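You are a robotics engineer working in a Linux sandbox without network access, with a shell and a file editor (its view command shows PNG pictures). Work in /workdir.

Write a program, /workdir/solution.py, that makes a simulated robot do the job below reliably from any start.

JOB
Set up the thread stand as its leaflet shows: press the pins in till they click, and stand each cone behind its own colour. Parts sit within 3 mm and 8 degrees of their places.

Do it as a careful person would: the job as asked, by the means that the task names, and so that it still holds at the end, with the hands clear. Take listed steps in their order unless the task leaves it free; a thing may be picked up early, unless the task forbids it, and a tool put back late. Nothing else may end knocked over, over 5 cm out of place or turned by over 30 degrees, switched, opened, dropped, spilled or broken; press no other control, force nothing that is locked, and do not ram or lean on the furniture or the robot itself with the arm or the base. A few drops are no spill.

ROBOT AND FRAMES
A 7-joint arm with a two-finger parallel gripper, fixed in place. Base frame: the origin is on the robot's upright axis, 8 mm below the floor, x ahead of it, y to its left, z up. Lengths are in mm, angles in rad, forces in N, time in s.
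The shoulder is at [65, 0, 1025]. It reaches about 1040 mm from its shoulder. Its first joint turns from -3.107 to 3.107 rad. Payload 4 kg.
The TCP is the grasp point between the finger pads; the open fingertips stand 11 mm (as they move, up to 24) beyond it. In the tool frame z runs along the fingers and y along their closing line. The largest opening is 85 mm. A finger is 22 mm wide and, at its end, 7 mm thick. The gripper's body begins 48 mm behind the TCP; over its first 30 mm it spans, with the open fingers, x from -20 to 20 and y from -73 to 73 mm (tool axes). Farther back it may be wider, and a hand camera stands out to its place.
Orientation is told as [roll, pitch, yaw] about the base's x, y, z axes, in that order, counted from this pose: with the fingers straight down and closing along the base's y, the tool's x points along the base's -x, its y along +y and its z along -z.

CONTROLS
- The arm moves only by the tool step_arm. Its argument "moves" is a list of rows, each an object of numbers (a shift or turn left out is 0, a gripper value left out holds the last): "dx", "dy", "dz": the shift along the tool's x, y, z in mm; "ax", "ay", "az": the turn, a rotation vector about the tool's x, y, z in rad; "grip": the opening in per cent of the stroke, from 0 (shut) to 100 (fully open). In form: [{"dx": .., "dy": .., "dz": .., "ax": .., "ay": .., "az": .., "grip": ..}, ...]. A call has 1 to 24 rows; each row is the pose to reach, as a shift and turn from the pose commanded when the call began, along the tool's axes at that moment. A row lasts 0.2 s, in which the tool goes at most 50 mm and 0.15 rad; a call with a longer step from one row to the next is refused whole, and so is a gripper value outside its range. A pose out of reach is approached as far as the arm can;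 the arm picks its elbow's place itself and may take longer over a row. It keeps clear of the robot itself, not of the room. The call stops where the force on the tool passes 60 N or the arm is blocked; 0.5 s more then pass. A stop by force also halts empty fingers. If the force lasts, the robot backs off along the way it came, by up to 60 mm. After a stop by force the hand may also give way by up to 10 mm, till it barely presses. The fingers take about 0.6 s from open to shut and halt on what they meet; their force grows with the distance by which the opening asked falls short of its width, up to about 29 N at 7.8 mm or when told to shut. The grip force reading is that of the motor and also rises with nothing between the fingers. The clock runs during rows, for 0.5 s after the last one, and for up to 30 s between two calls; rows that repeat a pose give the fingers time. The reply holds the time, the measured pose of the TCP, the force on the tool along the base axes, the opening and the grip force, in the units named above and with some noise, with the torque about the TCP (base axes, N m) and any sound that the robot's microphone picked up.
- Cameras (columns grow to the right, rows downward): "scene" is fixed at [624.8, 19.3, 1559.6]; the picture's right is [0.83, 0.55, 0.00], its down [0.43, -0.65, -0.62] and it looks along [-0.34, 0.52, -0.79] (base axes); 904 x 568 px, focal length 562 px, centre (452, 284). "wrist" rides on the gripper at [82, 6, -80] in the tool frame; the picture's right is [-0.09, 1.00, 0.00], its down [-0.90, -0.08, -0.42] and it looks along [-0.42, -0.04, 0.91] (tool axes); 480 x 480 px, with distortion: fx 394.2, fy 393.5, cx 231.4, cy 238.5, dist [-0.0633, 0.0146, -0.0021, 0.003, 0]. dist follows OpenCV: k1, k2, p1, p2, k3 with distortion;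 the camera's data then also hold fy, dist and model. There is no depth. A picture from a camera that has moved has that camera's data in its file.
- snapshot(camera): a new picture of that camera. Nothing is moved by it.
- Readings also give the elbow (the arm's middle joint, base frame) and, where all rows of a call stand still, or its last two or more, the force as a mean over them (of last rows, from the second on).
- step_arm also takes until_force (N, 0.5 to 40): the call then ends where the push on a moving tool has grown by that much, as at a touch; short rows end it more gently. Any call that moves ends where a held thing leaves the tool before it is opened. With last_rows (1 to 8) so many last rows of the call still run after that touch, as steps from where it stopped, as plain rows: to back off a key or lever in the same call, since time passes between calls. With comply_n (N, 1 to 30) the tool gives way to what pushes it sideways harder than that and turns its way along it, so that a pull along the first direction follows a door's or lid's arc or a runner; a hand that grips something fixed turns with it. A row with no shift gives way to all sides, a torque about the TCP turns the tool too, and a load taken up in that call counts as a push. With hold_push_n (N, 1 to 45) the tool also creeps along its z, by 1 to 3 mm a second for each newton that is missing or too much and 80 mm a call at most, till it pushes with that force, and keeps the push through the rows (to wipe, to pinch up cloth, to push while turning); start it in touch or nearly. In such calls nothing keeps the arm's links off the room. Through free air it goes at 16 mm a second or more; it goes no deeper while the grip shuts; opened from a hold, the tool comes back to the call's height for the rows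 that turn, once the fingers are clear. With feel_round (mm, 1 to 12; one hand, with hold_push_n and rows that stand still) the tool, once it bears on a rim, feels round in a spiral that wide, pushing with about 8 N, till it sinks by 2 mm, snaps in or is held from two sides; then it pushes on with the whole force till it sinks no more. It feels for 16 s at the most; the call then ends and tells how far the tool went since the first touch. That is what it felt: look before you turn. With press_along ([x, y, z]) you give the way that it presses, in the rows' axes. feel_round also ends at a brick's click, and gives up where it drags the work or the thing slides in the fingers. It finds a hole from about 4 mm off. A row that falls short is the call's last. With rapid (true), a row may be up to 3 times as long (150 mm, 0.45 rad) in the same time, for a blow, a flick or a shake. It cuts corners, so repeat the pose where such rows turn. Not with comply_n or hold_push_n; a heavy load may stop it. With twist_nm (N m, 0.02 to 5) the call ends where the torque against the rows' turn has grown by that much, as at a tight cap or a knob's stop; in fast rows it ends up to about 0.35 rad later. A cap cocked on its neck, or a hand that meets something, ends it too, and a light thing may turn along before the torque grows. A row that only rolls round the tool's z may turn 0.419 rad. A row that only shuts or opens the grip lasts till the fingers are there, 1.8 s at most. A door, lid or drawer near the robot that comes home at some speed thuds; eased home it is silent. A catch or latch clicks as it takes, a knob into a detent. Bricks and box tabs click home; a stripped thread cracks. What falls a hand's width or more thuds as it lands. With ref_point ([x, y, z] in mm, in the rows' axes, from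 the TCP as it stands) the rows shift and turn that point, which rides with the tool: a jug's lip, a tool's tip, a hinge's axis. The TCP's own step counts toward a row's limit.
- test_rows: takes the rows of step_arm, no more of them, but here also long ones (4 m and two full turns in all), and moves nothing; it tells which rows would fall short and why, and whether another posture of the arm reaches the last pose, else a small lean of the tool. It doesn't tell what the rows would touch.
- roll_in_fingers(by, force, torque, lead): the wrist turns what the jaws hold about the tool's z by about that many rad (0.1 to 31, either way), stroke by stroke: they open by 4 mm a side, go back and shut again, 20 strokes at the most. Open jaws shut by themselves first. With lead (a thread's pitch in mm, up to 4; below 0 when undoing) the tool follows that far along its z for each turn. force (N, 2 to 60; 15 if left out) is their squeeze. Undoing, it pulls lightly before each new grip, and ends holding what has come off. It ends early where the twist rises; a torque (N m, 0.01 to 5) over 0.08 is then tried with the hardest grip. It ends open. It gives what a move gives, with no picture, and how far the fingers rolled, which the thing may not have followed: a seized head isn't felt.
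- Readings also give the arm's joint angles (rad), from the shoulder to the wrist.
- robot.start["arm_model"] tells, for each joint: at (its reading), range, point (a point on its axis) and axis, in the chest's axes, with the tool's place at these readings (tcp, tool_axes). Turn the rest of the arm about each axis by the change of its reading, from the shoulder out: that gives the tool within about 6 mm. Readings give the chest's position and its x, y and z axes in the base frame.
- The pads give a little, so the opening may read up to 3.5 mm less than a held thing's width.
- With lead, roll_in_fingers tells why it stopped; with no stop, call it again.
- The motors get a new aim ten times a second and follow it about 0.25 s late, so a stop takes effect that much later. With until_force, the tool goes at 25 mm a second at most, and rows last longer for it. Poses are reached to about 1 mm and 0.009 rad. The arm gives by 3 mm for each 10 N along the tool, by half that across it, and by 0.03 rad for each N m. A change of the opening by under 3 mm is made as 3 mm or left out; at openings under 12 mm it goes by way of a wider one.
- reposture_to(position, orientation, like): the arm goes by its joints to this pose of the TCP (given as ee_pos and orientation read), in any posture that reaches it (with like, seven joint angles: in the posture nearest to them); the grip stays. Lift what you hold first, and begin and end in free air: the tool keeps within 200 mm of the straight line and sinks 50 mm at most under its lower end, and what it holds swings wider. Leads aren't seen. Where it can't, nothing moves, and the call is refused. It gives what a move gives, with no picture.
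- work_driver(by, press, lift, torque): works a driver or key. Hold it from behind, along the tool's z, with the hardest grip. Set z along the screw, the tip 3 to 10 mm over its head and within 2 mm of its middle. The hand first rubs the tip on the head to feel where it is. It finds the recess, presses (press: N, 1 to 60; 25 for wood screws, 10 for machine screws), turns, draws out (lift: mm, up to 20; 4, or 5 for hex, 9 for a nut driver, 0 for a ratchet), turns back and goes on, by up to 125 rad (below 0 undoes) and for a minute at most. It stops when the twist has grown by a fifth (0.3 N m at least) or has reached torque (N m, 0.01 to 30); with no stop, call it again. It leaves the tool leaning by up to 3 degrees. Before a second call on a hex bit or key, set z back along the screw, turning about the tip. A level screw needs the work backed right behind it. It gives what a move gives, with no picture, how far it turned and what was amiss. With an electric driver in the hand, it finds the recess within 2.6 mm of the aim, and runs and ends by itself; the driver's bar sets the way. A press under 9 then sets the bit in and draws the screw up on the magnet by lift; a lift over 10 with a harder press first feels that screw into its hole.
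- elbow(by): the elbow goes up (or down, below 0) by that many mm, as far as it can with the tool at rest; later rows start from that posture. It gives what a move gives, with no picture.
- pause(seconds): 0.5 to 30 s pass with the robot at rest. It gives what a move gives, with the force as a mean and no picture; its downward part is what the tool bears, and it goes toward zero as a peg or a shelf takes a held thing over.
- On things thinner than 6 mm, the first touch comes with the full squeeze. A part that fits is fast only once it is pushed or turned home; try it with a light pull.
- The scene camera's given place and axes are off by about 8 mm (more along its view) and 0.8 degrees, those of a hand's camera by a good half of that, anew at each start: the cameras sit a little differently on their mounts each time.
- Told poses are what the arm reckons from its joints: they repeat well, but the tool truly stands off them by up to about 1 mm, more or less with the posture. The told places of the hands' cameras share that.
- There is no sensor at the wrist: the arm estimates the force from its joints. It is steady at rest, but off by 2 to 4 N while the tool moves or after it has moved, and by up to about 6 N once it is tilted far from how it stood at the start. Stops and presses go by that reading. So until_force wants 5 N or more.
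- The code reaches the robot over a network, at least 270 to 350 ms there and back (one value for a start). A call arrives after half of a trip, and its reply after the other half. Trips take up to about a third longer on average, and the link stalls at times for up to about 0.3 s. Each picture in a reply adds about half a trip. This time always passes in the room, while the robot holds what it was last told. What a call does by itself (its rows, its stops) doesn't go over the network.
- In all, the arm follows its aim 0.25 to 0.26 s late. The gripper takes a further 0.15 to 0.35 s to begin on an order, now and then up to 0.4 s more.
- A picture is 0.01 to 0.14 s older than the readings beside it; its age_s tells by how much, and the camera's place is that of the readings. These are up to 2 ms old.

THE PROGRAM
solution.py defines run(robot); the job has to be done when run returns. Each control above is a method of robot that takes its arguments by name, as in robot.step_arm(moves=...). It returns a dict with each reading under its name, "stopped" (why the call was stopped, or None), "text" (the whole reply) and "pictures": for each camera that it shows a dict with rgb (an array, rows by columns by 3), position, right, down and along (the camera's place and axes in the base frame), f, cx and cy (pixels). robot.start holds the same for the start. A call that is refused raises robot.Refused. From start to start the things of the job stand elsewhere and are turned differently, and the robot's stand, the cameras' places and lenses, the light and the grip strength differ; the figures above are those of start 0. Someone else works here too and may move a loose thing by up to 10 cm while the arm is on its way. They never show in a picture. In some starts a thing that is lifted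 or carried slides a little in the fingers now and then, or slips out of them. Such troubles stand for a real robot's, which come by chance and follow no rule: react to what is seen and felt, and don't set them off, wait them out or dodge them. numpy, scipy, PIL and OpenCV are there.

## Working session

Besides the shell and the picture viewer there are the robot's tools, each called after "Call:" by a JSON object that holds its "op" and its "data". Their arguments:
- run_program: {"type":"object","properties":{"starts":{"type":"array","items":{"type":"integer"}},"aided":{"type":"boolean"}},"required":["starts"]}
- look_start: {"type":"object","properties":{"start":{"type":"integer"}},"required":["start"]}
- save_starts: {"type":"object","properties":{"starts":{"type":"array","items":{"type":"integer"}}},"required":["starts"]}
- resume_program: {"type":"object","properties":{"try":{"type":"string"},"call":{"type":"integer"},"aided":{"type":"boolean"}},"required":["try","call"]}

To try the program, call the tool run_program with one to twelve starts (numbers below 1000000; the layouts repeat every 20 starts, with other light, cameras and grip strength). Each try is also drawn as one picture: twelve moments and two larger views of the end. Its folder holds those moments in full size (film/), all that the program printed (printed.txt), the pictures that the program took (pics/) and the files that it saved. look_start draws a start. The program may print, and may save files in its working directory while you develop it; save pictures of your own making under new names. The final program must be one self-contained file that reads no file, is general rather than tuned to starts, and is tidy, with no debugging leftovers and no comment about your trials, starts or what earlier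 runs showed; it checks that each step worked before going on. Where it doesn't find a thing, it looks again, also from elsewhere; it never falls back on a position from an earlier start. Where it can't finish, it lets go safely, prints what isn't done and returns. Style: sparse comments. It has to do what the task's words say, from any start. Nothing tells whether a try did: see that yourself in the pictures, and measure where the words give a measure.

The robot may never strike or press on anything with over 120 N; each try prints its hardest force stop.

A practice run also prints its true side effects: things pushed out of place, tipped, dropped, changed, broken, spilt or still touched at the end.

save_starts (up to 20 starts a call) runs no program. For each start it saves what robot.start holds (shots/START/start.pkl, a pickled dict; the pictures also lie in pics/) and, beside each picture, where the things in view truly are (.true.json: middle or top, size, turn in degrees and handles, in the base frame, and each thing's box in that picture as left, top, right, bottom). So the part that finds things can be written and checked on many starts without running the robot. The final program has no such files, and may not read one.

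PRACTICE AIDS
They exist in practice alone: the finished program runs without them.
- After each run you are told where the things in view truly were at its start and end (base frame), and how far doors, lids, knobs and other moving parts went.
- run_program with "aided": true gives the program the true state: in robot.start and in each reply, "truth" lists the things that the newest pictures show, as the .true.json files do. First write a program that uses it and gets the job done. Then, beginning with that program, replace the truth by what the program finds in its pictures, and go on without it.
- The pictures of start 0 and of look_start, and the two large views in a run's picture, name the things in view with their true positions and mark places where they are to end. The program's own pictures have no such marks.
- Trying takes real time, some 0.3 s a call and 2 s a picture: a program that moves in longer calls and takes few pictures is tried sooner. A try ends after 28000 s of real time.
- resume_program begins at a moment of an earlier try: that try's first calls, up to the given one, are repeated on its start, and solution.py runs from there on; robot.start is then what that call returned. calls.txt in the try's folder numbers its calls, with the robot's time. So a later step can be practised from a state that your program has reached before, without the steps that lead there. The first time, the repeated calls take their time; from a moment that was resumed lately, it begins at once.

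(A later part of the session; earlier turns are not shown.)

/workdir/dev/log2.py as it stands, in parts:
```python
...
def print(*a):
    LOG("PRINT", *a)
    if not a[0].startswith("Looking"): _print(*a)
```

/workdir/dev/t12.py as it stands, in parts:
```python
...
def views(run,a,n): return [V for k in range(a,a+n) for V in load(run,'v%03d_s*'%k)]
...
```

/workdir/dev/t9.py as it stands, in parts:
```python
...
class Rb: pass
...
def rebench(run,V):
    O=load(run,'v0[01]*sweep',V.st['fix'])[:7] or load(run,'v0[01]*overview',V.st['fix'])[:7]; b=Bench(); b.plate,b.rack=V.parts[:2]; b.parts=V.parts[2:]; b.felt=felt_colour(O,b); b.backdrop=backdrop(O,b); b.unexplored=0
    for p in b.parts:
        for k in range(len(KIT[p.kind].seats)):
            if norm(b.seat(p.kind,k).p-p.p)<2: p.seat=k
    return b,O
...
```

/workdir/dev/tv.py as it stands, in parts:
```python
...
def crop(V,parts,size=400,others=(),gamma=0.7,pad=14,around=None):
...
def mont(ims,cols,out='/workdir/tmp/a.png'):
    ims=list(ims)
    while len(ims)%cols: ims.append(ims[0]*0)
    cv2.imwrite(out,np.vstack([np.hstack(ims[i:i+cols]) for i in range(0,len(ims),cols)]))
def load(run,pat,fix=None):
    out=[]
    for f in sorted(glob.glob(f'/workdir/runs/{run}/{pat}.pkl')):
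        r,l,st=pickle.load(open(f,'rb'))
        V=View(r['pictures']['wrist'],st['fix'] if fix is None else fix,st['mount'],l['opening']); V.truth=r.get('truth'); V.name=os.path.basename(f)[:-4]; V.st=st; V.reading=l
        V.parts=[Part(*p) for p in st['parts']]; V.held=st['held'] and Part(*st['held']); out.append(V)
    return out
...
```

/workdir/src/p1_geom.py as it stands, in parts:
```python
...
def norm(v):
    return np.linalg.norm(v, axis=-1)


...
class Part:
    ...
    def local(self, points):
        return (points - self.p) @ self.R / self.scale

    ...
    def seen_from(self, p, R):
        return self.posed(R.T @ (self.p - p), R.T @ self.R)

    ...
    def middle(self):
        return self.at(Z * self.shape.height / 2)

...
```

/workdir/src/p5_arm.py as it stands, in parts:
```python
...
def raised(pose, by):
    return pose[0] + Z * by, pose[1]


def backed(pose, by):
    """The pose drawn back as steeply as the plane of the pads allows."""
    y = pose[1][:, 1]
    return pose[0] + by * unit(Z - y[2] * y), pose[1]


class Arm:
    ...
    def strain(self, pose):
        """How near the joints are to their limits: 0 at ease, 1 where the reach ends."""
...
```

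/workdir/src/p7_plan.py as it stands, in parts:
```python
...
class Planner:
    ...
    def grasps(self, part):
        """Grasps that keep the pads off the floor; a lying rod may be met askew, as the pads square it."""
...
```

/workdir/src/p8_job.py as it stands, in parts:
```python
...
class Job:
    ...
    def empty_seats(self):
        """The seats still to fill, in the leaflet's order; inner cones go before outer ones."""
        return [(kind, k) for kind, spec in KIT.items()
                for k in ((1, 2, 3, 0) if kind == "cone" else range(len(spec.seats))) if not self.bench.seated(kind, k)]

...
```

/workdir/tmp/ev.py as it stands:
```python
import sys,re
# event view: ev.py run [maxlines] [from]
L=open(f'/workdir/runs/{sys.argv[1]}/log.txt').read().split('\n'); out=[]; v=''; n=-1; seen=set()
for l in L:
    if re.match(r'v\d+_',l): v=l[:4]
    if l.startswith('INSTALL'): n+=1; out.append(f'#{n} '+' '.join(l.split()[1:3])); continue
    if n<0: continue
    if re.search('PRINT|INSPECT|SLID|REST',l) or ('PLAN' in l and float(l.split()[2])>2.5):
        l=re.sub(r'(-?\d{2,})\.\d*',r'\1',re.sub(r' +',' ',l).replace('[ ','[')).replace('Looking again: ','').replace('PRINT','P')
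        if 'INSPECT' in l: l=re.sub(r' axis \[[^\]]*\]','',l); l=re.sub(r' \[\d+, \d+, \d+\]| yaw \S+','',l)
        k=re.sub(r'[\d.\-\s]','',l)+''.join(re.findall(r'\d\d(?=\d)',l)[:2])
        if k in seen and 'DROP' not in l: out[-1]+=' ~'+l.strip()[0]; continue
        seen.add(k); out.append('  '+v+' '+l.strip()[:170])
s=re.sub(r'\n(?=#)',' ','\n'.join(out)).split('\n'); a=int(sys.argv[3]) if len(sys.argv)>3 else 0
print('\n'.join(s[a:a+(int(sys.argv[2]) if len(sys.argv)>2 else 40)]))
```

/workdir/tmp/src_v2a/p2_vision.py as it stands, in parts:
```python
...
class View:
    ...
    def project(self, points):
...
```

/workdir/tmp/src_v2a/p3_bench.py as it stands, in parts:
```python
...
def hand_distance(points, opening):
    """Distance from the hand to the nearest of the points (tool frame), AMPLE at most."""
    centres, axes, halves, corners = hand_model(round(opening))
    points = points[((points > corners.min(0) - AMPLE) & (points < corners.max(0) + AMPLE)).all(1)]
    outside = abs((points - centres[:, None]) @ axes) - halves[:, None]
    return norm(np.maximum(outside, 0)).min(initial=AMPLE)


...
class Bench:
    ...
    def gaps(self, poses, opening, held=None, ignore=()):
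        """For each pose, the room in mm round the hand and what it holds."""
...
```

```bash
cd /workdir && for s in 200 201 203 211 213 207; do echo == $s; python tmp/ev.py 025_start$s 14 | grep -v "INSPECT pin" | cut -c1-190; done
```

```text
== 200
#0 pin 0 #1 pin 1 #2 pin 2 #3 pin 3
  v019 P DROPPED pin at [118 -4.5 67].
  v029 PLAN cost 3.88 w 9.3/24 toolz [-0.56 0.37 -0.74] uv [177 12 5.14] None #5 holder 0 #6 holder 1 #7 holder 2 #8 holder 3 #9 cone 1 #10 cone 2 #11 cone 3 #12 cone 0
  v054 P DROPPED cone at [-98 -13 139 ].
  v064 INSPECT cone [191 644 794] s0.20 tilt 94 => cone [195 643 793] s0.19 tilt 96 tilt 31 truth-mine [7.61 -1.29 55]
  v074 INSPECT cone [348 888 769] s0.41 tilt 95 => cone [347 893 769] s0.31 tilt 96 tilt 31 truth-mine [-144 -251 79]
  v077 INSPECT cone [-132 792 772] s0.29 tilt 99 => cone [-134 791 771] s0.11 tilt 97 tilt 31 truth-mine [337 -149 77]
  v087 INSPECT cone [925 459 769] s0.32 tilt 95 => cone [927 457 769 ] s0.24 tilt 96 tilt 0 truth-mine [-588 32 53 ]
  v090 INSPECT cone [892 425 771] s0.24 tilt 93 => cone [897 420 773] s0.27 tilt 100 tilt 0 truth-mine [-558 69 49]
  v090 INSPECT cone [134 1191 777] s0.21 tilt 86 => cone [134 1191 777] s0.00 tilt 86 tilt 31 truth-mine [68 -549 71]
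== 201
#0 pin 0 #1 pin 1 #2 pin 2 #3 pin 3
  v019 P DROPPED pin at [235 46 65].
  v029 PLAN cost 4.17 w 9.6/24 toolz [0.5 -0.06 -0.87] uv [212 22 5.1 ] None
  v030 P the fingers missed the pin.
  v040 PLAN cost 4.04 w 9.6/24 toolz [0.65 -0.15 -0.74] uv [174 40 5.11] None #6 holder 0 #7 holder 1
  v046 P DROPPED holder at [100 36 135].
  v056 INSPECT holder [389 420 781] s0.71 tilt 97 => holder [390 420 781 ] s0.73 tilt 97 tilt 97 truth-mine [-0.22 0.87 1.1 ] #8 holder 1
  v056 P the hand cannot get at the holder. #9 holder 1 ~P #10 holder 1 ~P #11 holder 1 ~P #12 holder 1 ~P #13 holder 1 ~P #14 holder 1 ~P
  v098 P Stopped: too many tries. Not in place: 3 x holder, 4 x cone, 1 x mast, 1 x bar.
== 203
#0 pin 0 #1 pin 1
  v038 P DROPPED pin at [-32 -13 94].
  v048 PLAN cost 4.16 w 9.8/24 toolz [-0.26 0.62 -0.74] uv [-48 -45 23] None ~P #3 pin 2 #4 pin 3 #5 holder 0 #6 holder 1 #7 holder 2 #8 holder 3
  v069 P the hand cannot get at the holder. #9 holder 3 ~P #10 holder 3 ~P #11 holder 3 ~P #12 holder 3 ~P #13 holder 3 ~P #14 holder 3 ~P #15 holder 3 ~P
  v118 P Stopped: too many tries. Not in place: 1 x holder, 4 x cone, 1 x mast, 1 x bar.
== 211
#0 pin 0 #1 pin 1
  v015 P the pin slipped out of the fingers.
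  v025 PLAN cost 3.95 w 9.4/24 toolz [0.6 -0.3 -0.74] uv [124 36 23] None #3 pin 2 #4 pin 3 #5 holder 0
  v032 P the holder slipped out of the fingers.
  v042 INSPECT holder [282 326 754 ] s0.75 tilt 0 => holder [282 326 754] s0.54 tilt 0 tilt 0 truth-mine [0.43 -0.58 -0.79] #6 holder 0 #7 holder 1 ~P
  v056 INSPECT holder [389 502 752] s0.51 tilt 97 => holder [389 502 752] s0.46 tilt 97 tilt 97 truth-mine [0.19 0.35 -0.25] #8 holder 1
  v057 P the fingers missed the holder.
  v067 INSPECT holder [407 257 754] s0.75 tilt 0 => holder [407 257 754] s0.56 tilt 0 tilt 0 truth-mine [0.68 -0.51 -0.93] #9 holder 1
  v069 HOLD SLID fit check_held holder score 0.48 [-1.75 -0. 28 ] -> [-2.5 -0.04 32] axis [0.14 0. -0.99] -> [0.16 -0. -0.99] [275, 487, 880] tilt 0 yaw 53 truth-mine [0.21 -0.7 #10 holder 2
  v071 P DROPPED holder at [87 -135 123].
  v081 INSPECT holder [264 306 744] s0.37 tilt 97 => holder [264 305 745] s0.39 tilt 92 tilt 97 truth-mine [1.9 1.24 -0.84] #11 holder 2
  v081 P the hand cannot get at the holder. #12 holder 2 ~P #13 holder 2 ~P #14 holder 2 ~P #15 holder 2 ~P #16 holder 2 ~P #17 holder 2 ~P
  v123 P Stopped: too many tries. Not in place: 2 x holder, 4 x cone, 1 x mast, 1 x bar.
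== 213
#0 pin 0 #1 pin 1
  v015 P DROPPED pin at [-33 -13 66].
  v025 PLAN cost 4.54 w 9.5/24 toolz [0.44 -0.24 -0.87] uv [3.66 -1.41 23] None ~P #3 pin 2 #4 pin 3 #5 holder 0 #6 holder 1 #7 holder 2
  v040 HOLD SLID fit check_held holder score 0.47 [0.23 0. 28] -> [-0.54 0.4 33] axis [-0. 0. -1.] -> [0. -0. -1.] [267, 462, 879] tilt 0 yaw 169 truth-mine [0.37 -0.75 1.25] #8 holder 3 #9 
  v052 HOLD SLID fit check_held cone score 0.44 [-9.57 0. 81] -> [-12 0.35 89] axis [0.14 -0. -0.99] -> [0.16 0. -0.99] [313, 418, 914] tilt 1 yaw -73 truth-mine [-0.89 0.74 1.1 #12 cone 0 #
  v058 P DROPPED mast at [21 63 95].
  v068 INSPECT mast [261 571 743] s0.39 tilt 90 => mast [261 570 744 ] s0.41 tilt 90 tilt 90 truth-mine [0.77 0.94 -0.9 ] #14 mast 0
  v068 P the hand cannot get at the mast. #15 mast 0 ~P #16 mast 0 ~P #17 mast 0 ~P #18 mast 0 ~P #19 mast 0 ~P #20 mast 0 ~P
  v110 P Stopped: too many tries. Not in place: 1 x mast, 1 x bar.
== 207
#0 pin 0 #1 pin 1 #2 pin 2 #3 pin 3 #4 holder 0 #5 holder 1
  v024 P DROPPED holder at [316 39 131].
  v034 INSPECT holder [558 332 763] s0.68 tilt 0 => holder [558 332 764] s0.55 tilt 0 tilt 0 truth-mine [1.26 0.53 -0.26] #6 holder 1
  v036 HOLD SLID fit check_held holder score 0.44 [-2.25 0. 29] -> [-2.37 0.22 30 ] axis [0.13 -0. -0.99] -> [0.17 0. -0.99] [279, 541, 895] tilt 1 yaw -19 truth-mine [-0.67 0.6 #7 holder 2 
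  v050 P DROPPED cone at [-207 -30 162].
  v060 INSPECT cone [51 689 771] s0.46 tilt 95 => cone [52 690 771] s0.35 tilt 95 tilt 96 truth-mine [-1.31 1.57 0.74] #12 cone 3
  v062 HOLD SLID fit check_held cone score 0.37 [50 0. 37] -> [50 -0.1 35 ] axis [-0.91 0. -0.41] -> [-0.92 0. -0.38] [372, 448, 934] tilt 1 yaw -23 truth-mine [1.08 -0.21 -1.89 #13 cone 0
  v064 P DROPPED cone at [-167 5.32 161].
  v081 INSPECT cone [221 1052 776] s0.40 tilt 104 => cone [226 1065 774] s0.34 tilt 82 tilt 0 truth-mine [54 -521 47] #14 cone 0
  v081 P the hand cannot get at the cone.
  v098 INSPECT cone [222 997 776 ] s0.46 tilt 82 => cone [221 999 763] s0.14 tilt 95 tilt 0 truth-mine [59 -455 58] ~I
  v104 INSPECT cone [163 1054 775] s0.35 tilt 104 => cone [160 1059 775] s0.27 tilt 81 tilt 0 truth-mine [120 -515 46]
  v113 INSPECT cone [-72 1150 774] s0.32 tilt 90 => cone [-70 1152 767] s0.14 tilt 90 tilt 0 truth-mine [351 -608 54]
  v116 INSPECT cone [155 1132 771] s0.31 tilt 87 => cone [158 1134 769 ] s0.22 tilt 89 tilt 0 truth-mine [122 -590 52 ]
```

```bash
cd /workdir/dev && cat > t17.py <<'E'
from t12 import *
STUCK=[('025_start203',70,'holder',(655,-144)),('025_start201',57,'holder',(390,420)),('025_start211',82,'holder',(264,306)),('025_start213',69,'mast',(261,570))]
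def case(run,a,kind,xy):
    V=load(run,'v%03d_*'%a)[0]; b,O=rebench(run,V)
    r=Rb(); r.start=pickle.load(open('/workdir/shots/0/start.pkl','rb')); j=Job(r); j.bench=j.arm.bench=j.eyes.bench=j.planner.bench=b; j.arm.pose=V.st['pose']
    p=min((p for p in b.parts if p.kind==kind),key=lambda p:norm(p.middle[:2]-xy)); k=[k for kk,k in j.empty_seats() if kk==kind][0]
    return j,b,p,b.seat(kind,k)
def why(j,p):
    b=j.bench; C=Counter(); best=[]
    for g in j.planner.grasps(p):
        hd=hand_distance(p.seen_from(*g.pose).skin,g.opening); st=max(j.arm.strain(g.pose),j.arm.strain(backed(g.pose,60)))
        g0=b.gaps([g.pose],g.width,ignore=[p])[0]; col=[backed(g.pose,h) for h in (0,12,25,40,60)]; col+=[raised(col[-1],h) for h in (25,55,90,130)]
        g1=b.gaps(col,g.opening,ignore=[p]).min() if g0>0 else g0
        C['self'*int(hd<2)+' strain'*int(st>.95)+' gap0'*int(g0<=3)+' gap1'*int(g0>3>=g1)]+=1
        best.append((round(min(g0,g1),1),round(st,2),round(hd,1),round(g.width),round(g.opening),(g.pose[1][:,2]@b.rack.R).round(2)))
    print(p.kind,b.rack.local(p.middle).round(),(p.R[:,2]@b.rack.R).round(2),dict(C))
    for x in sorted([x for x in best if x[2]>=2],key=lambda x:-min(x[0],6)+10*max(0,x[1]-.9))[:3]: print('   ',*x)
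if __name__=='__main__':
    ims=[]
    for c in STUCK:
        j,b,p,seat=case(*c); why(j,p)
        Vs=views(c[0],c[1],7); V=min(Vs,key=lambda V:norm(V.project(p.middle)-[240,200])); ims.append(crop(V,[p],340,pad=60,gamma=.9))
    mont(ims,4)
E
OMP_NUM_THREADS=1 python t17.py
```

```text
holder [417. 118.  15.] [-0.  0.  1.] {' gap0': 122, ' strain gap0': 96, ' strain': 22}
    9.6 1.04 7.6 27 42 [-0.26 -0.27 -0.93]
    9.6 1.04 4.1 27 35 [-0.26 -0.27 -0.93]
    10.6 1.29 7.5 27 42 [-0.18 -0.33 -0.93]
holder [60. 36. 31.] [-0.98 -0.13 -0.12] {' gap0': 218, ' gap1': 10, '': 44, ' strain': 58, ' strain gap0': 56}
    4.0 0 7.6 29 44 [ 0.12  0.02 -0.99]
    4.0 0 4.1 29 37 [ 0.12  0.02 -0.99]
    4.0 0 7.4 29 44 [ 0.1   0.15 -0.98]
holder [  88. -165.    6.] [ 0.   -1.   -0.04] {' strain': 266, ' strain gap0': 33, '': 232, ' gap0': 75, 'self gap0': 1, 'self strain gap0': 1}
    13.7 0.66 7.0 25 40 [ 0.  0. -1.]
    13.7 0.66 4.1 25 33 [ 0.  0. -1.]
    8.0 0.01 6.8 25 40 [ 0.   -0.14 -0.99]
mast [-50.  66.   7.] [-1.    0.03  0.  ] {}
```

View /workdir/tmp/a.png

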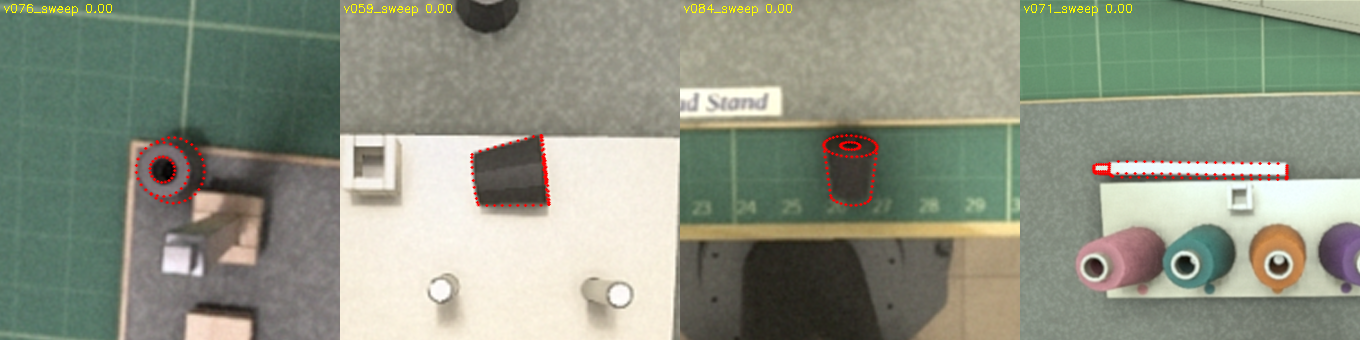

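```bash
cd /workdir && wc -l src/*.py && cat src/p1_geom.py src/p2_vision.py
```

```text
  248 src/p1_geom.py
  190 src/p2_vision.py
  106 src/p3_bench.py
  322 src/p4_find.py
  239 src/p5_arm.py
  199 src/p6_eyes.py
  133 src/p7_plan.py
  235 src/p8_job.py
 1672 total
"""Sets up the thread stand in the leaflet's order: pins, holders, cones, mast, guide bar."""
import contextlib
import copy
import functools
import itertools
from collections import Counter, namedtuple

import cv2
import numpy as np
from scipy import ndimage
from scipy.optimize import least_squares, linear_sum_assignment
from scipy.spatial import KDTree
from scipy.spatial.transform import Rotation

X, Y, Z = np.eye(3)
DOWN = np.diag([-1.0, 1.0, -1.0])

# The kit's proportions, in mm at a pin pitch of 66. Its scale and place are measured.
# Board frame: origin on the felt under the plate, x along the holes, y from dots to socket.
BOARD = (-430, 430, -140, 140, -8, 0)
PLATE = (-135, 135, -55.5, 55.5, 17.9, 18)
RACK = (168, 356, 74.2, 104.2, 0, 16)
BLOCK = (380.7, 409.7, 74.7, 103.7, 0, 30)
HOLES = np.array([[x, -13, 18] for x in (-99, -33, 33, 99)], float)
DOTS = HOLES + [0, -35, 0.4]
SOCKET = np.array([0, 39, 46.0])

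# where it belongs; where it is stored; ways it fits turned about its axis; height at which it is
# held; how far it slides into its seat; its tilt when it lies flat; least score of a true find
Spec = namedtuple("Spec", "seats stores ways hold travel repose likeness")
KIT = {
    "pin": Spec(HOLES - 12 * Z, [(190 + 48 * k, 89.2, 0) for k in range(4)], 24, 56, 12, np.pi / 2, 0.33),
    "holder": Spec(HOLES, [], 24, 16, 68, 1.69, 0.38),
    "cone": Spec(HOLES, [], 24, 72, 68, 1.66, 0.38),
    "mast": Spec([SOCKET - 28 * Z], [(395.2, 89.2, 0)], 4, 140, 28, np.pi / 2, 0.38),
    "bar": Spec([SOCKET + 142 * Z], [], 2, 13.5, 16, 0, 0.45),
}

TABLE = 750
AMPLE, TIGHT = 30.0, 2.5
PAD, PLAY, APPROACH, HOVER = 14, 13, 60, 45


def unit(v):
    return v / np.maximum(np.linalg.norm(v, axis=-1, keepdims=True), 1e-9)


def norm(v):
    return np.linalg.norm(v, axis=-1)


def turn(rotvec):
    return Rotation.from_rotvec(rotvec).as_matrix()


def rotvec(R):
    return Rotation.from_matrix(R).as_rotvec()


def swing(a, b):
    """Rotation vector of the shortest turn from direction a to direction b."""
    w = np.cross(a, b)
    return unit(w) * np.arctan2(norm(w), a @ b)


def heading(v):
    return np.arctan2(v[1], v[0])


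def circle(x, y, z, r):
    a = np.linspace(0, 2 * np.pi, int(np.clip(2.2 * r, 20, 36)), endpoint=False)
    return np.c_[x + r * np.cos(a), y + r * np.sin(a), z + 0 * a, -np.sin(a), np.cos(a), 0 * a]


def line(a, b):
    a, b = np.array(a, float), np.array(b, float)
    n = int(np.clip(1.5 * norm(b - a) ** 0.5, 4, 20))
    return np.c_[a + (b - a) * np.arange(1, n + 1)[:, None] / (n + 1), np.tile(unit(b - a), (n, 1))]


def square(x, y, z, half):
    c = [(x + i * half, y + j * half, z) for i, j in ((1, 1), (-1, 1), (-1, -1), (1, -1))]
    return np.vstack([line(c[k - 1], c[k]) for k in range(4)])


def box_planes(lo, hi):
    return np.c_[np.r_[np.eye(3), -np.eye(3)], np.r_[hi, -lo]]


def hidden(points, eye, solids):
    """Which points lie behind one of the convex solids (rows n, d with n.x <= d)."""
    out = np.zeros(len(points), bool)
    for planes in solids:
        a = points @ planes[:, :3].T - planes[:, 3] + 0.05
        b = planes[:, :3] @ eye - planes[:, 3] + 0.05
        t = a / np.where(a == b, 1e-9, a - b)
        enter = np.where(a > b, t, 0).max(1)
        leave = np.where(a < b, t, 1).min(1)
        out |= np.maximum(enter, 0) < np.minimum(leave, 1)
    return out


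class Shape:
    """Frusta (z0, r0, z1, r1) about z, boxes (x0, x1, y0, y1, z0, z1) and marks drawn on them."""

    def __init__(self, rounds=(), boxes=(), marks=(), extras=(), height=None):
        self.rounds = rounds
        self.solids = []
        edges, skin = list(marks), []
        a = np.linspace(0, 2 * np.pi, 24, endpoint=False)
        for z0, r0, z1, r1 in rounds:
            k = (r1 - r0) / (z1 - z0)
            sides = np.c_[np.cos(a), np.sin(a), -0.99 * k + 0 * a, 0.99 * (r0 - k * z0) + 0 * a]
            self.solids.append(np.r_[sides, [[0, 0, 1, z1], [0, 0, -1, -z0]]])
            edges += [circle(0, 0, z0, r0), circle(0, 0, z1, r1)]
            for z in np.linspace(z0, z1, int((z1 - z0) / 12) + 2):
                skin.append(circle(0, 0, z, r0 + k * (z - z0))[::3, :3])
        for box in boxes:
            lo, hi = np.array(box, float).reshape(3, 2).T
            self.solids.append(box_planes(lo, hi))
            for p, q in itertools.combinations(np.array(list(itertools.product(*zip(lo, hi)))), 2):
                if (p != q).sum() == 1:
                    edges.append(line(p, q))
                    skin.append(np.linspace(p, q, int(norm(q - p) / 10) + 2))
        self.edges = np.vstack(edges)
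        self.skin = np.unique(np.vstack([*skin, *extras]).round(2), axis=0)
        self.height = height or self.skin[:, 2].max()

    def outline(self, eye):
        """Points and tangents of the edges that show from the eye."""
        edges = [self.edges]
        for z0, r0, z1, r1 in self.rounds:
            cosine = (r0 + (r1 - r0) * (eye[2] - z0) / (z1 - z0)) / max(norm(eye[:2]), 1e-6)
            if abs(cosine) < 1 and z1 - z0 > 5:
                for a in heading(eye) + np.arccos(cosine) * np.array([1, -1]):
                    c, s = np.cos(a), np.sin(a)
                    edges.append(line((r0 * c, r0 * s, z0), (r1 * c, r1 * s, z1)))
        edges = np.vstack(edges)
        return edges[~hidden(edges[:, :3], eye, self.solids)]


SHAPES = {
    "plate": Shape(boxes=[PLATE, (-11.4, 11.4, 27.6, 50.4, 18, 46)],
                   marks=[circle(*p, 5.4) for p in np.r_[HOLES, DOTS]] + [square(*SOCKET, 6.4)]),
    "rack": Shape(boxes=[RACK, BLOCK]),
    "pin": Shape(rounds=[(1, 5, 79, 5)], extras=[(0, 0, 0), (0, 0, 80)]),
    "holder": Shape(rounds=[(0, 15, 30, 11.4)], marks=[circle(0, 0, z, 5.4) for z in (0, 30)]),
    "cone": Shape(rounds=[(0, 27.5, 2, 27.5), (2, 26.7, 98.5, 18.5), (98.5, 10.6, 110, 10.2)],
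                  marks=[circle(0, 0, 110, 6.9)]),
    "mast": Shape(boxes=[(-5.85, 5.85, -5.85, 5.85, 0, 170), (-3.55, 3.55, -3.55, 3.55, 170, 186)]),
    "bar": Shape(boxes=[(-108, -9, -7, 7, 0, 14), (9, 108, -7, 7, 0, 14), (-9, 9, -9, 9, 0, 15)],
                 marks=[square(0, 0, z, 4.1) for z in (0, 15)],
                 extras=[(x + dx, 0, 26) for x in HOLES[:, 0] for dx in (-5, 5)], height=15),
    "eyelets": Shape(marks=[circle(x, 19.7, 0, r)[:, [0, 2, 1, 3, 5, 4]] for x in HOLES[:, 0] for r in (4.3, 6.5)],
                     extras=[(x, 0, 27) for x in HOLES[:, 0]]),
}


class Part:
    """A shape at a pose; its origin is the middle of its foot."""

    def __init__(self, kind, scale, p, R=np.eye(3)):
        self.kind, self.shape, self.scale = kind, SHAPES[kind], scale
        self.p, self.R = np.array(p, float), R
        self.score = 0.0
        self.colour = None
        self.seat = None

    def at(self, local):
        return self.p + self.scale * np.asarray(local) @ self.R.T

    def local(self, points):
        return (points - self.p) @ self.R / self.scale

    def posed(self, p, R):
        part = copy.copy(self)
        part.p, part.R = np.array(p, float), R
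        return part

    def adopt(self, other):
        self.p, self.R, self.score = other.p, other.R, other.score

    def carried(self, p, R):
        """The part, so far given in the frame (p, R), in that frame's parent."""
        return self.posed(p + R @ self.p, R @ self.R)

    def seen_from(self, p, R):
        return self.posed(R.T @ (self.p - p), R.T @ self.R)

    def nudged(self, step, pivot):
        Q = turn(step[3:])
        return self.posed(pivot + step[:3] + Q @ (self.p - pivot), Q @ self.R)

    def turned(self, by):
        return self.nudged(np.r_[0, 0, 0, by], self.middle)

    @property
    def middle(self):
        return self.at(Z * self.shape.height / 2)

    @property
    def top(self):
        return self.at(Z * self.shape.height)

    @property
    def skin(self):
        return self.at(self.shape.skin)

    @property
    def tilt(self):
        return np.arccos(np.clip(self.R[2, 2], -1, 1))

    @property
    def lying(self):
        return abs(self.R[2, 2]) < 0.7


def fingertip(opening):
    """How far the fingertips stand beyond the TCP."""
    return np.sqrt(57.5 ** 2 - (opening / 2 - 5.7) ** 2) - 33


def hand_boxes(opening, whole=True):
    """The hand as boxes (centre, axes, half size) in the tool frame; the pads come first."""
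    def plain(*box):
        lo, hi = np.array(box, float).reshape(3, 2).T
        return (lo + hi) / 2, np.eye(3), abs(hi - lo) / 2

    def link(a, b, half_x):
        d = unit(b - a)
        return (a + b) / 2, np.array([X, d, np.cross(X, d)]).T, np.array([half_x, norm(b - a) / 2 + 5, 6.5])

    w, tip = opening / 2, fingertip(opening)
    root, knuckle = np.array([0, 13.2, -77.5]), np.array([0, w + 7.5, tip - 44.5])
    shut = np.arctan2(37, 44) - np.arctan2(*(knuckle - root)[1:])
    drive = np.array([0, 30.6, -83.5])
    chain = np.array([root, knuckle, knuckle + [0, 18, -6.5], drive + turn(X * shut) @ [0, 31.5, -3.8], drive])
    boxes = [plain(-11, 11, s * w, s * (w + 7), tip - 38, tip) for s in (1, -1)]
    for s in (1, -1):
        boxes.append(plain(-8, 8, s * (w + 7), s * (w + 13.5), tip - 45, tip - 6))
        joints = chain * [1, s, 1]
        boxes += [link(joints[k], joints[k + 1], 14 if k else 19.5) for k in range(4)]
    boxes.append(plain(-20, 20, -36, 36, -105, -50))
    if whole:
        boxes += [plain(-39, 39, -25, 25, -340, -100), plain(-25, 25, -43, 43, -340, -76),
                  plain(-58, -30, -21, 21, -124, -84), plain(58, 104, -24, 24, -120, -76),
                  plain(35, 70, -12, 12, -132, -102), plain(35, 88, -48, 48, -172, -141)]
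    return boxes


def grain_of(image):
    """Edges as vectors of up to unit length, at twice the angle of their normals."""
    gx, gy = (cv2.Sobel(image, -1, *d, scale=1 / 8) for d in ((1, 0), (0, 1)))
    xx, yy, xy = (gx * gx).mean(2), (gy * gy).mean(2), (gx * gy).mean(2)
    total = xx + yy + (1.2 + 0.035 * image.mean(2)) ** 2
    return np.stack([(xx - yy) / total, 2 * xy / total], -1)


class View:
    """A picture with its camera; `fix` corrects the camera's told place and axes."""

    def __init__(self, picture, fix=np.zeros(6), mount=None, opening=None):
        self.rgb = picture["rgb"].astype(np.float32)
        self.focal = np.array([picture["f"], picture.get("fy", picture["f"])])
        self.centre = np.array([picture["cx"], picture["cy"]])
        self.dist = np.array(picture.get("dist", np.zeros(5)), float)
        u, _, vt = np.linalg.svd(np.array([picture["right"], picture["down"], picture["along"]]).T)
        self.told = np.array(picture["position"], float), u @ vt
        self.correct(fix)
        self.in_the_way = []
        if mount is not None:
            R = self.told[1] @ mount[1].T
            self.tool = self.told[0] - R @ mount[0], R
            for centre, axes, half in hand_boxes(opening, whole=False):
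                self.block(box_planes(-half - 0.3, half + 0.3), self.tool[0] + R @ centre, R @ axes)
        self.smooth = cv2.GaussianBlur(self.rgb, (0, 0), 0.8)
        self.grain = grain_of(self.smooth)
        self.heed = np.ones_like(self.rgb[..., :1])

    def block(self, planes, p, R):
        normals = planes[:, :3] @ R.T
        self.in_the_way.append(np.c_[normals, planes[:, 3] + normals @ p])

    def correct(self, fix):
        p, R = self.told
        self.eye, self.R = p + R @ fix[3:], R @ turn(fix[:3])

    def project(self, points):
        q = (points - self.eye) @ self.R
        depth = np.maximum(q[..., 2], 1.0)
        x, y = q[..., 0] / depth, q[..., 1] / depth
        k1, k2, p1, p2, k3 = self.dist
        r = np.minimum(x * x + y * y, 1.6)
        g = 1 + r * (k1 + r * (k2 + r * k3))
        return self.centre + self.focal * np.stack([x * (g + 2 * p1 * y + 2 * p2 * x) + p2 * r,
                                                    y * (g + 2 * p2 * x + 2 * p1 * y) + p1 * r], -1)

    def onto(self, pixels, z):
        """Where the pixels' rays meet the level z."""
        flat = (np.array(pixels, float).reshape(-1, 1, 2) - self.centre) / self.focal
        flat = cv2.undistortPoints(flat, np.eye(3), self.dist)[:, 0]
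        rays = np.c_[flat, np.ones(len(flat))] @ self.R.T
        return self.eye + rays * ((z - self.eye[2]) / rays[:, 2:])

    def framed(self, pixels, margin=3):
        h, w = self.rgb.shape[:2]
        x, y = pixels[..., 0], pixels[..., 1]
        return (x > margin) & (y > margin) & (x < w - 1 - margin) & (y < h - 1 - margin)

    def shows(self, points, blockers=()):
        ok = self.framed(self.project(points)) & ~hidden(points, self.eye, self.in_the_way)
        for part in blockers:
            ok &= ~hidden(part.local(points), part.local(self.eye), part.shape.solids)
        return ok

    def sample(self, pixels, image=None):
        image = self.rgb if image is None else image
        where = [pixels[..., 1], pixels[..., 0]]
        return np.stack([ndimage.map_coordinates(image[..., k], where, order=1, mode="nearest")
                         for k in range(image.shape[2])], -1)

    def colours(self, points):
        return self.sample(self.project(points), self.smooth)

    def grain_at(self, grid):
        """The edges of the picture as it looks when laid over a grid of points, and where it has any."""
        pixels = self.project(grid).astype(np.float32)
        inside = self.framed(pixels, 6)[..., None]
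        image, heed = (cv2.remap(layer, pixels, None, cv2.INTER_LINEAR) for layer in (self.smooth, self.heed))
        return inside * heed[..., None] * grain_of(image), inside

    def outline(self, part, blockers=()):
        """The part's visible edge points, their pixels and the edges' normals in the picture."""
        eye = part.local(self.eye)
        edges = part.shape.outline(eye)
        end_on = abs((unit(edges[:, :3] - eye) * edges[:, 3:]).sum(1)) > 0.99
        edges = edges[~end_on & self.shows(part.at(edges[:, :3]), blockers)]
        points = part.at(edges[:, :3])
        pixels = self.project(points)
        along = unit(self.project(points + 0.1 * edges[:, 3:] @ part.R.T) - pixels)
        return points, pixels, np.c_[-along[:, 1], along[:, 0]]

    def support(self, points, normals):
        """How well the picture's edges agree with these, from -1 to 1 for each."""
        pixels = self.project(points)
        inside = self.framed(pixels)
        ij = np.where(inside[..., None], pixels + 0.5, 0).astype(int)
        grain = self.grain[ij[..., 1], ij[..., 0]]
        nx, ny = normals[..., 0], normals[..., 1]
        return inside * (grain[..., 0] * (nx * nx - ny * ny) + grain[..., 1] * 2 * nx * ny)

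    def edge_offsets(self, pixels, normals, window):
        """For each pixel: the distance along its normal to the likeliest edge, and a weight."""
        t = np.arange(-window - 2, window + 2.01, 0.5)
        along = np.c_[normals[:, 1], -normals[:, 0]]
        spots = pixels[:, None] + normals[:, None] * t[:, None]
        profile = sum(self.sample(spots + k * along[:, None]) for k in (-1.2, 0, 1.2)) / 3
        slope = ndimage.gaussian_filter1d(profile, 1.3, axis=1, order=1, mode="nearest")
        slope = 2 * np.sqrt((slope ** 2).mean(2))
        strength = slope / (1.2 + 0.035 * profile.mean(2))
        trust = strength ** 2 / (1 + strength ** 2) * self.sample(spots, self.heed)[..., 0]
        peak = (slope > np.roll(slope, 1, 1)) & (slope >= np.roll(slope, -1, 1)) & (abs(t) <= window)
        merit = peak * trust * strength ** 0.25 * np.exp(-(t / window) ** 2)
        k, i = np.clip(merit.argmax(1), 1, len(t) - 2), np.arange(len(pixels))
        a, b, c = slope[i, k - 1], slope[i, k], slope[i, k + 1]
        shift = np.clip(0.25 * (c - a) / np.maximum(2 * b - a - c, 1e-6), -0.25, 0.25)
        return t[k] + shift, peak[i, k] * trust[i, k]


def near_sight(part, view, others):
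    """The other parts that could hide some of this one."""
    def cone_of(thing):
        ray = thing.middle - view.eye
        return unit(ray), norm(thing.skin[::5] - thing.middle).max() / norm(ray)

    ray, spread = cone_of(part)
    return [o for o in others for r, s in [cone_of(o)] if norm(r - ray) < 1.2 * (s + spread)]


def rate(part, views, steps, pivot, others=(), doubt=10):
    """Edge support of the part after each of the steps (shift, turn about the pivot)."""
    total, count = np.zeros(len(steps)), 0
    turns = turn(steps[:, 3:]) if steps[:, 3:].any() else None
    for view in views:
        points, _, normals = view.outline(part, near_sight(part, view, others))
        if len(points) < 8:
            continue
        skip = max(1, len(points) // 55)
        points, normals = points[::skip], normals[::skip]
        moved = points if turns is None else pivot + (points - pivot) @ turns.transpose(0, 2, 1)
        total += view.support(moved + steps[:, None, :3], normals).sum(1)
        count += len(points)
    return total / (count + doubt)


def search(part, views, spread, pivot=None, frame=np.eye(3), others=(), count=700, pull=0.02):
    """The best supported pose within +-spread (shifts and turns in the frame's axes)."""
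    pivot = part.middle if pivot is None else pivot
    rng = np.random.default_rng(0)
    best = np.zeros((1, 6))
    for width, n in ((1, count), (0.3, count // 2), (0.1, count // 3)):
        tries = best[rng.integers(len(best), size=n)] + width * rng.uniform(-1, 1, (n, 6))
        tries = np.r_[best, tries] * (np.array(spread) > 0)
        steps = ((tries * spread).reshape(-1, 3) @ frame.T).reshape(-1, 6)
        order = np.argsort(pull * (tries ** 2).sum(1) - rate(part, views, steps, pivot, others))
        best = tries[order[:6]]
    return part.nudged(steps[order[0]], pivot)


def fit(part, views, sigma, pivot=None, frame=np.eye(3), others=(), prior=None, windows=(3.5, 2.5, 2, 1.5)):
    """Pulls the part's outline onto the pictures' edges; sigma is its freedom about the prior."""
    prior = part if prior is None else prior
    anchor = prior.middle if pivot is None else pivot
    hinge = prior.local(anchor)
    stiff = np.kron(np.eye(2), frame.T) / np.maximum(sigma, 1e-4)[:, None]
    blockers = [near_sight(part, view, others) for view in views]
    score = 0.0
    for window in windows:
        pivot = part.at(hinge)
        rows, offsets, trust = [np.zeros((0, 6))], [[]], [[]]
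        for view, hiding in zip(views, blockers):
            points, pixels, normals = view.outline(part, hiding)
            if len(points):
                d, w = view.edge_offsets(pixels, normals, window)
                g = np.stack([((view.project(points + 0.1 * e) - pixels) * normals).sum(1) for e in (X, Y, Z)], 1) * 10
                rows.append(np.c_[g, np.cross(points - pivot, g)])
                offsets.append(d)
                trust.append(w)
        J, d, w = np.vstack(rows), np.concatenate(offsets), np.concatenate(trust)
        drift = stiff @ np.r_[pivot - anchor, rotvec(part.R @ prior.R.T)]
        step = np.zeros(6)
        for soft in (window, window / 2, window / 3):
            k = w / (1 + ((d - J @ step) / soft) ** 2)
            step = np.linalg.solve((J.T * k) @ J + stiff.T @ stiff, J.T @ (k * d) - stiff.T @ drift)
        part = part.nudged(step, pivot)
        score = (w * np.exp(-((d - J @ step) / 0.9) ** 2)).sum() / (len(d) + 10)
    part.score = score
    return part
```

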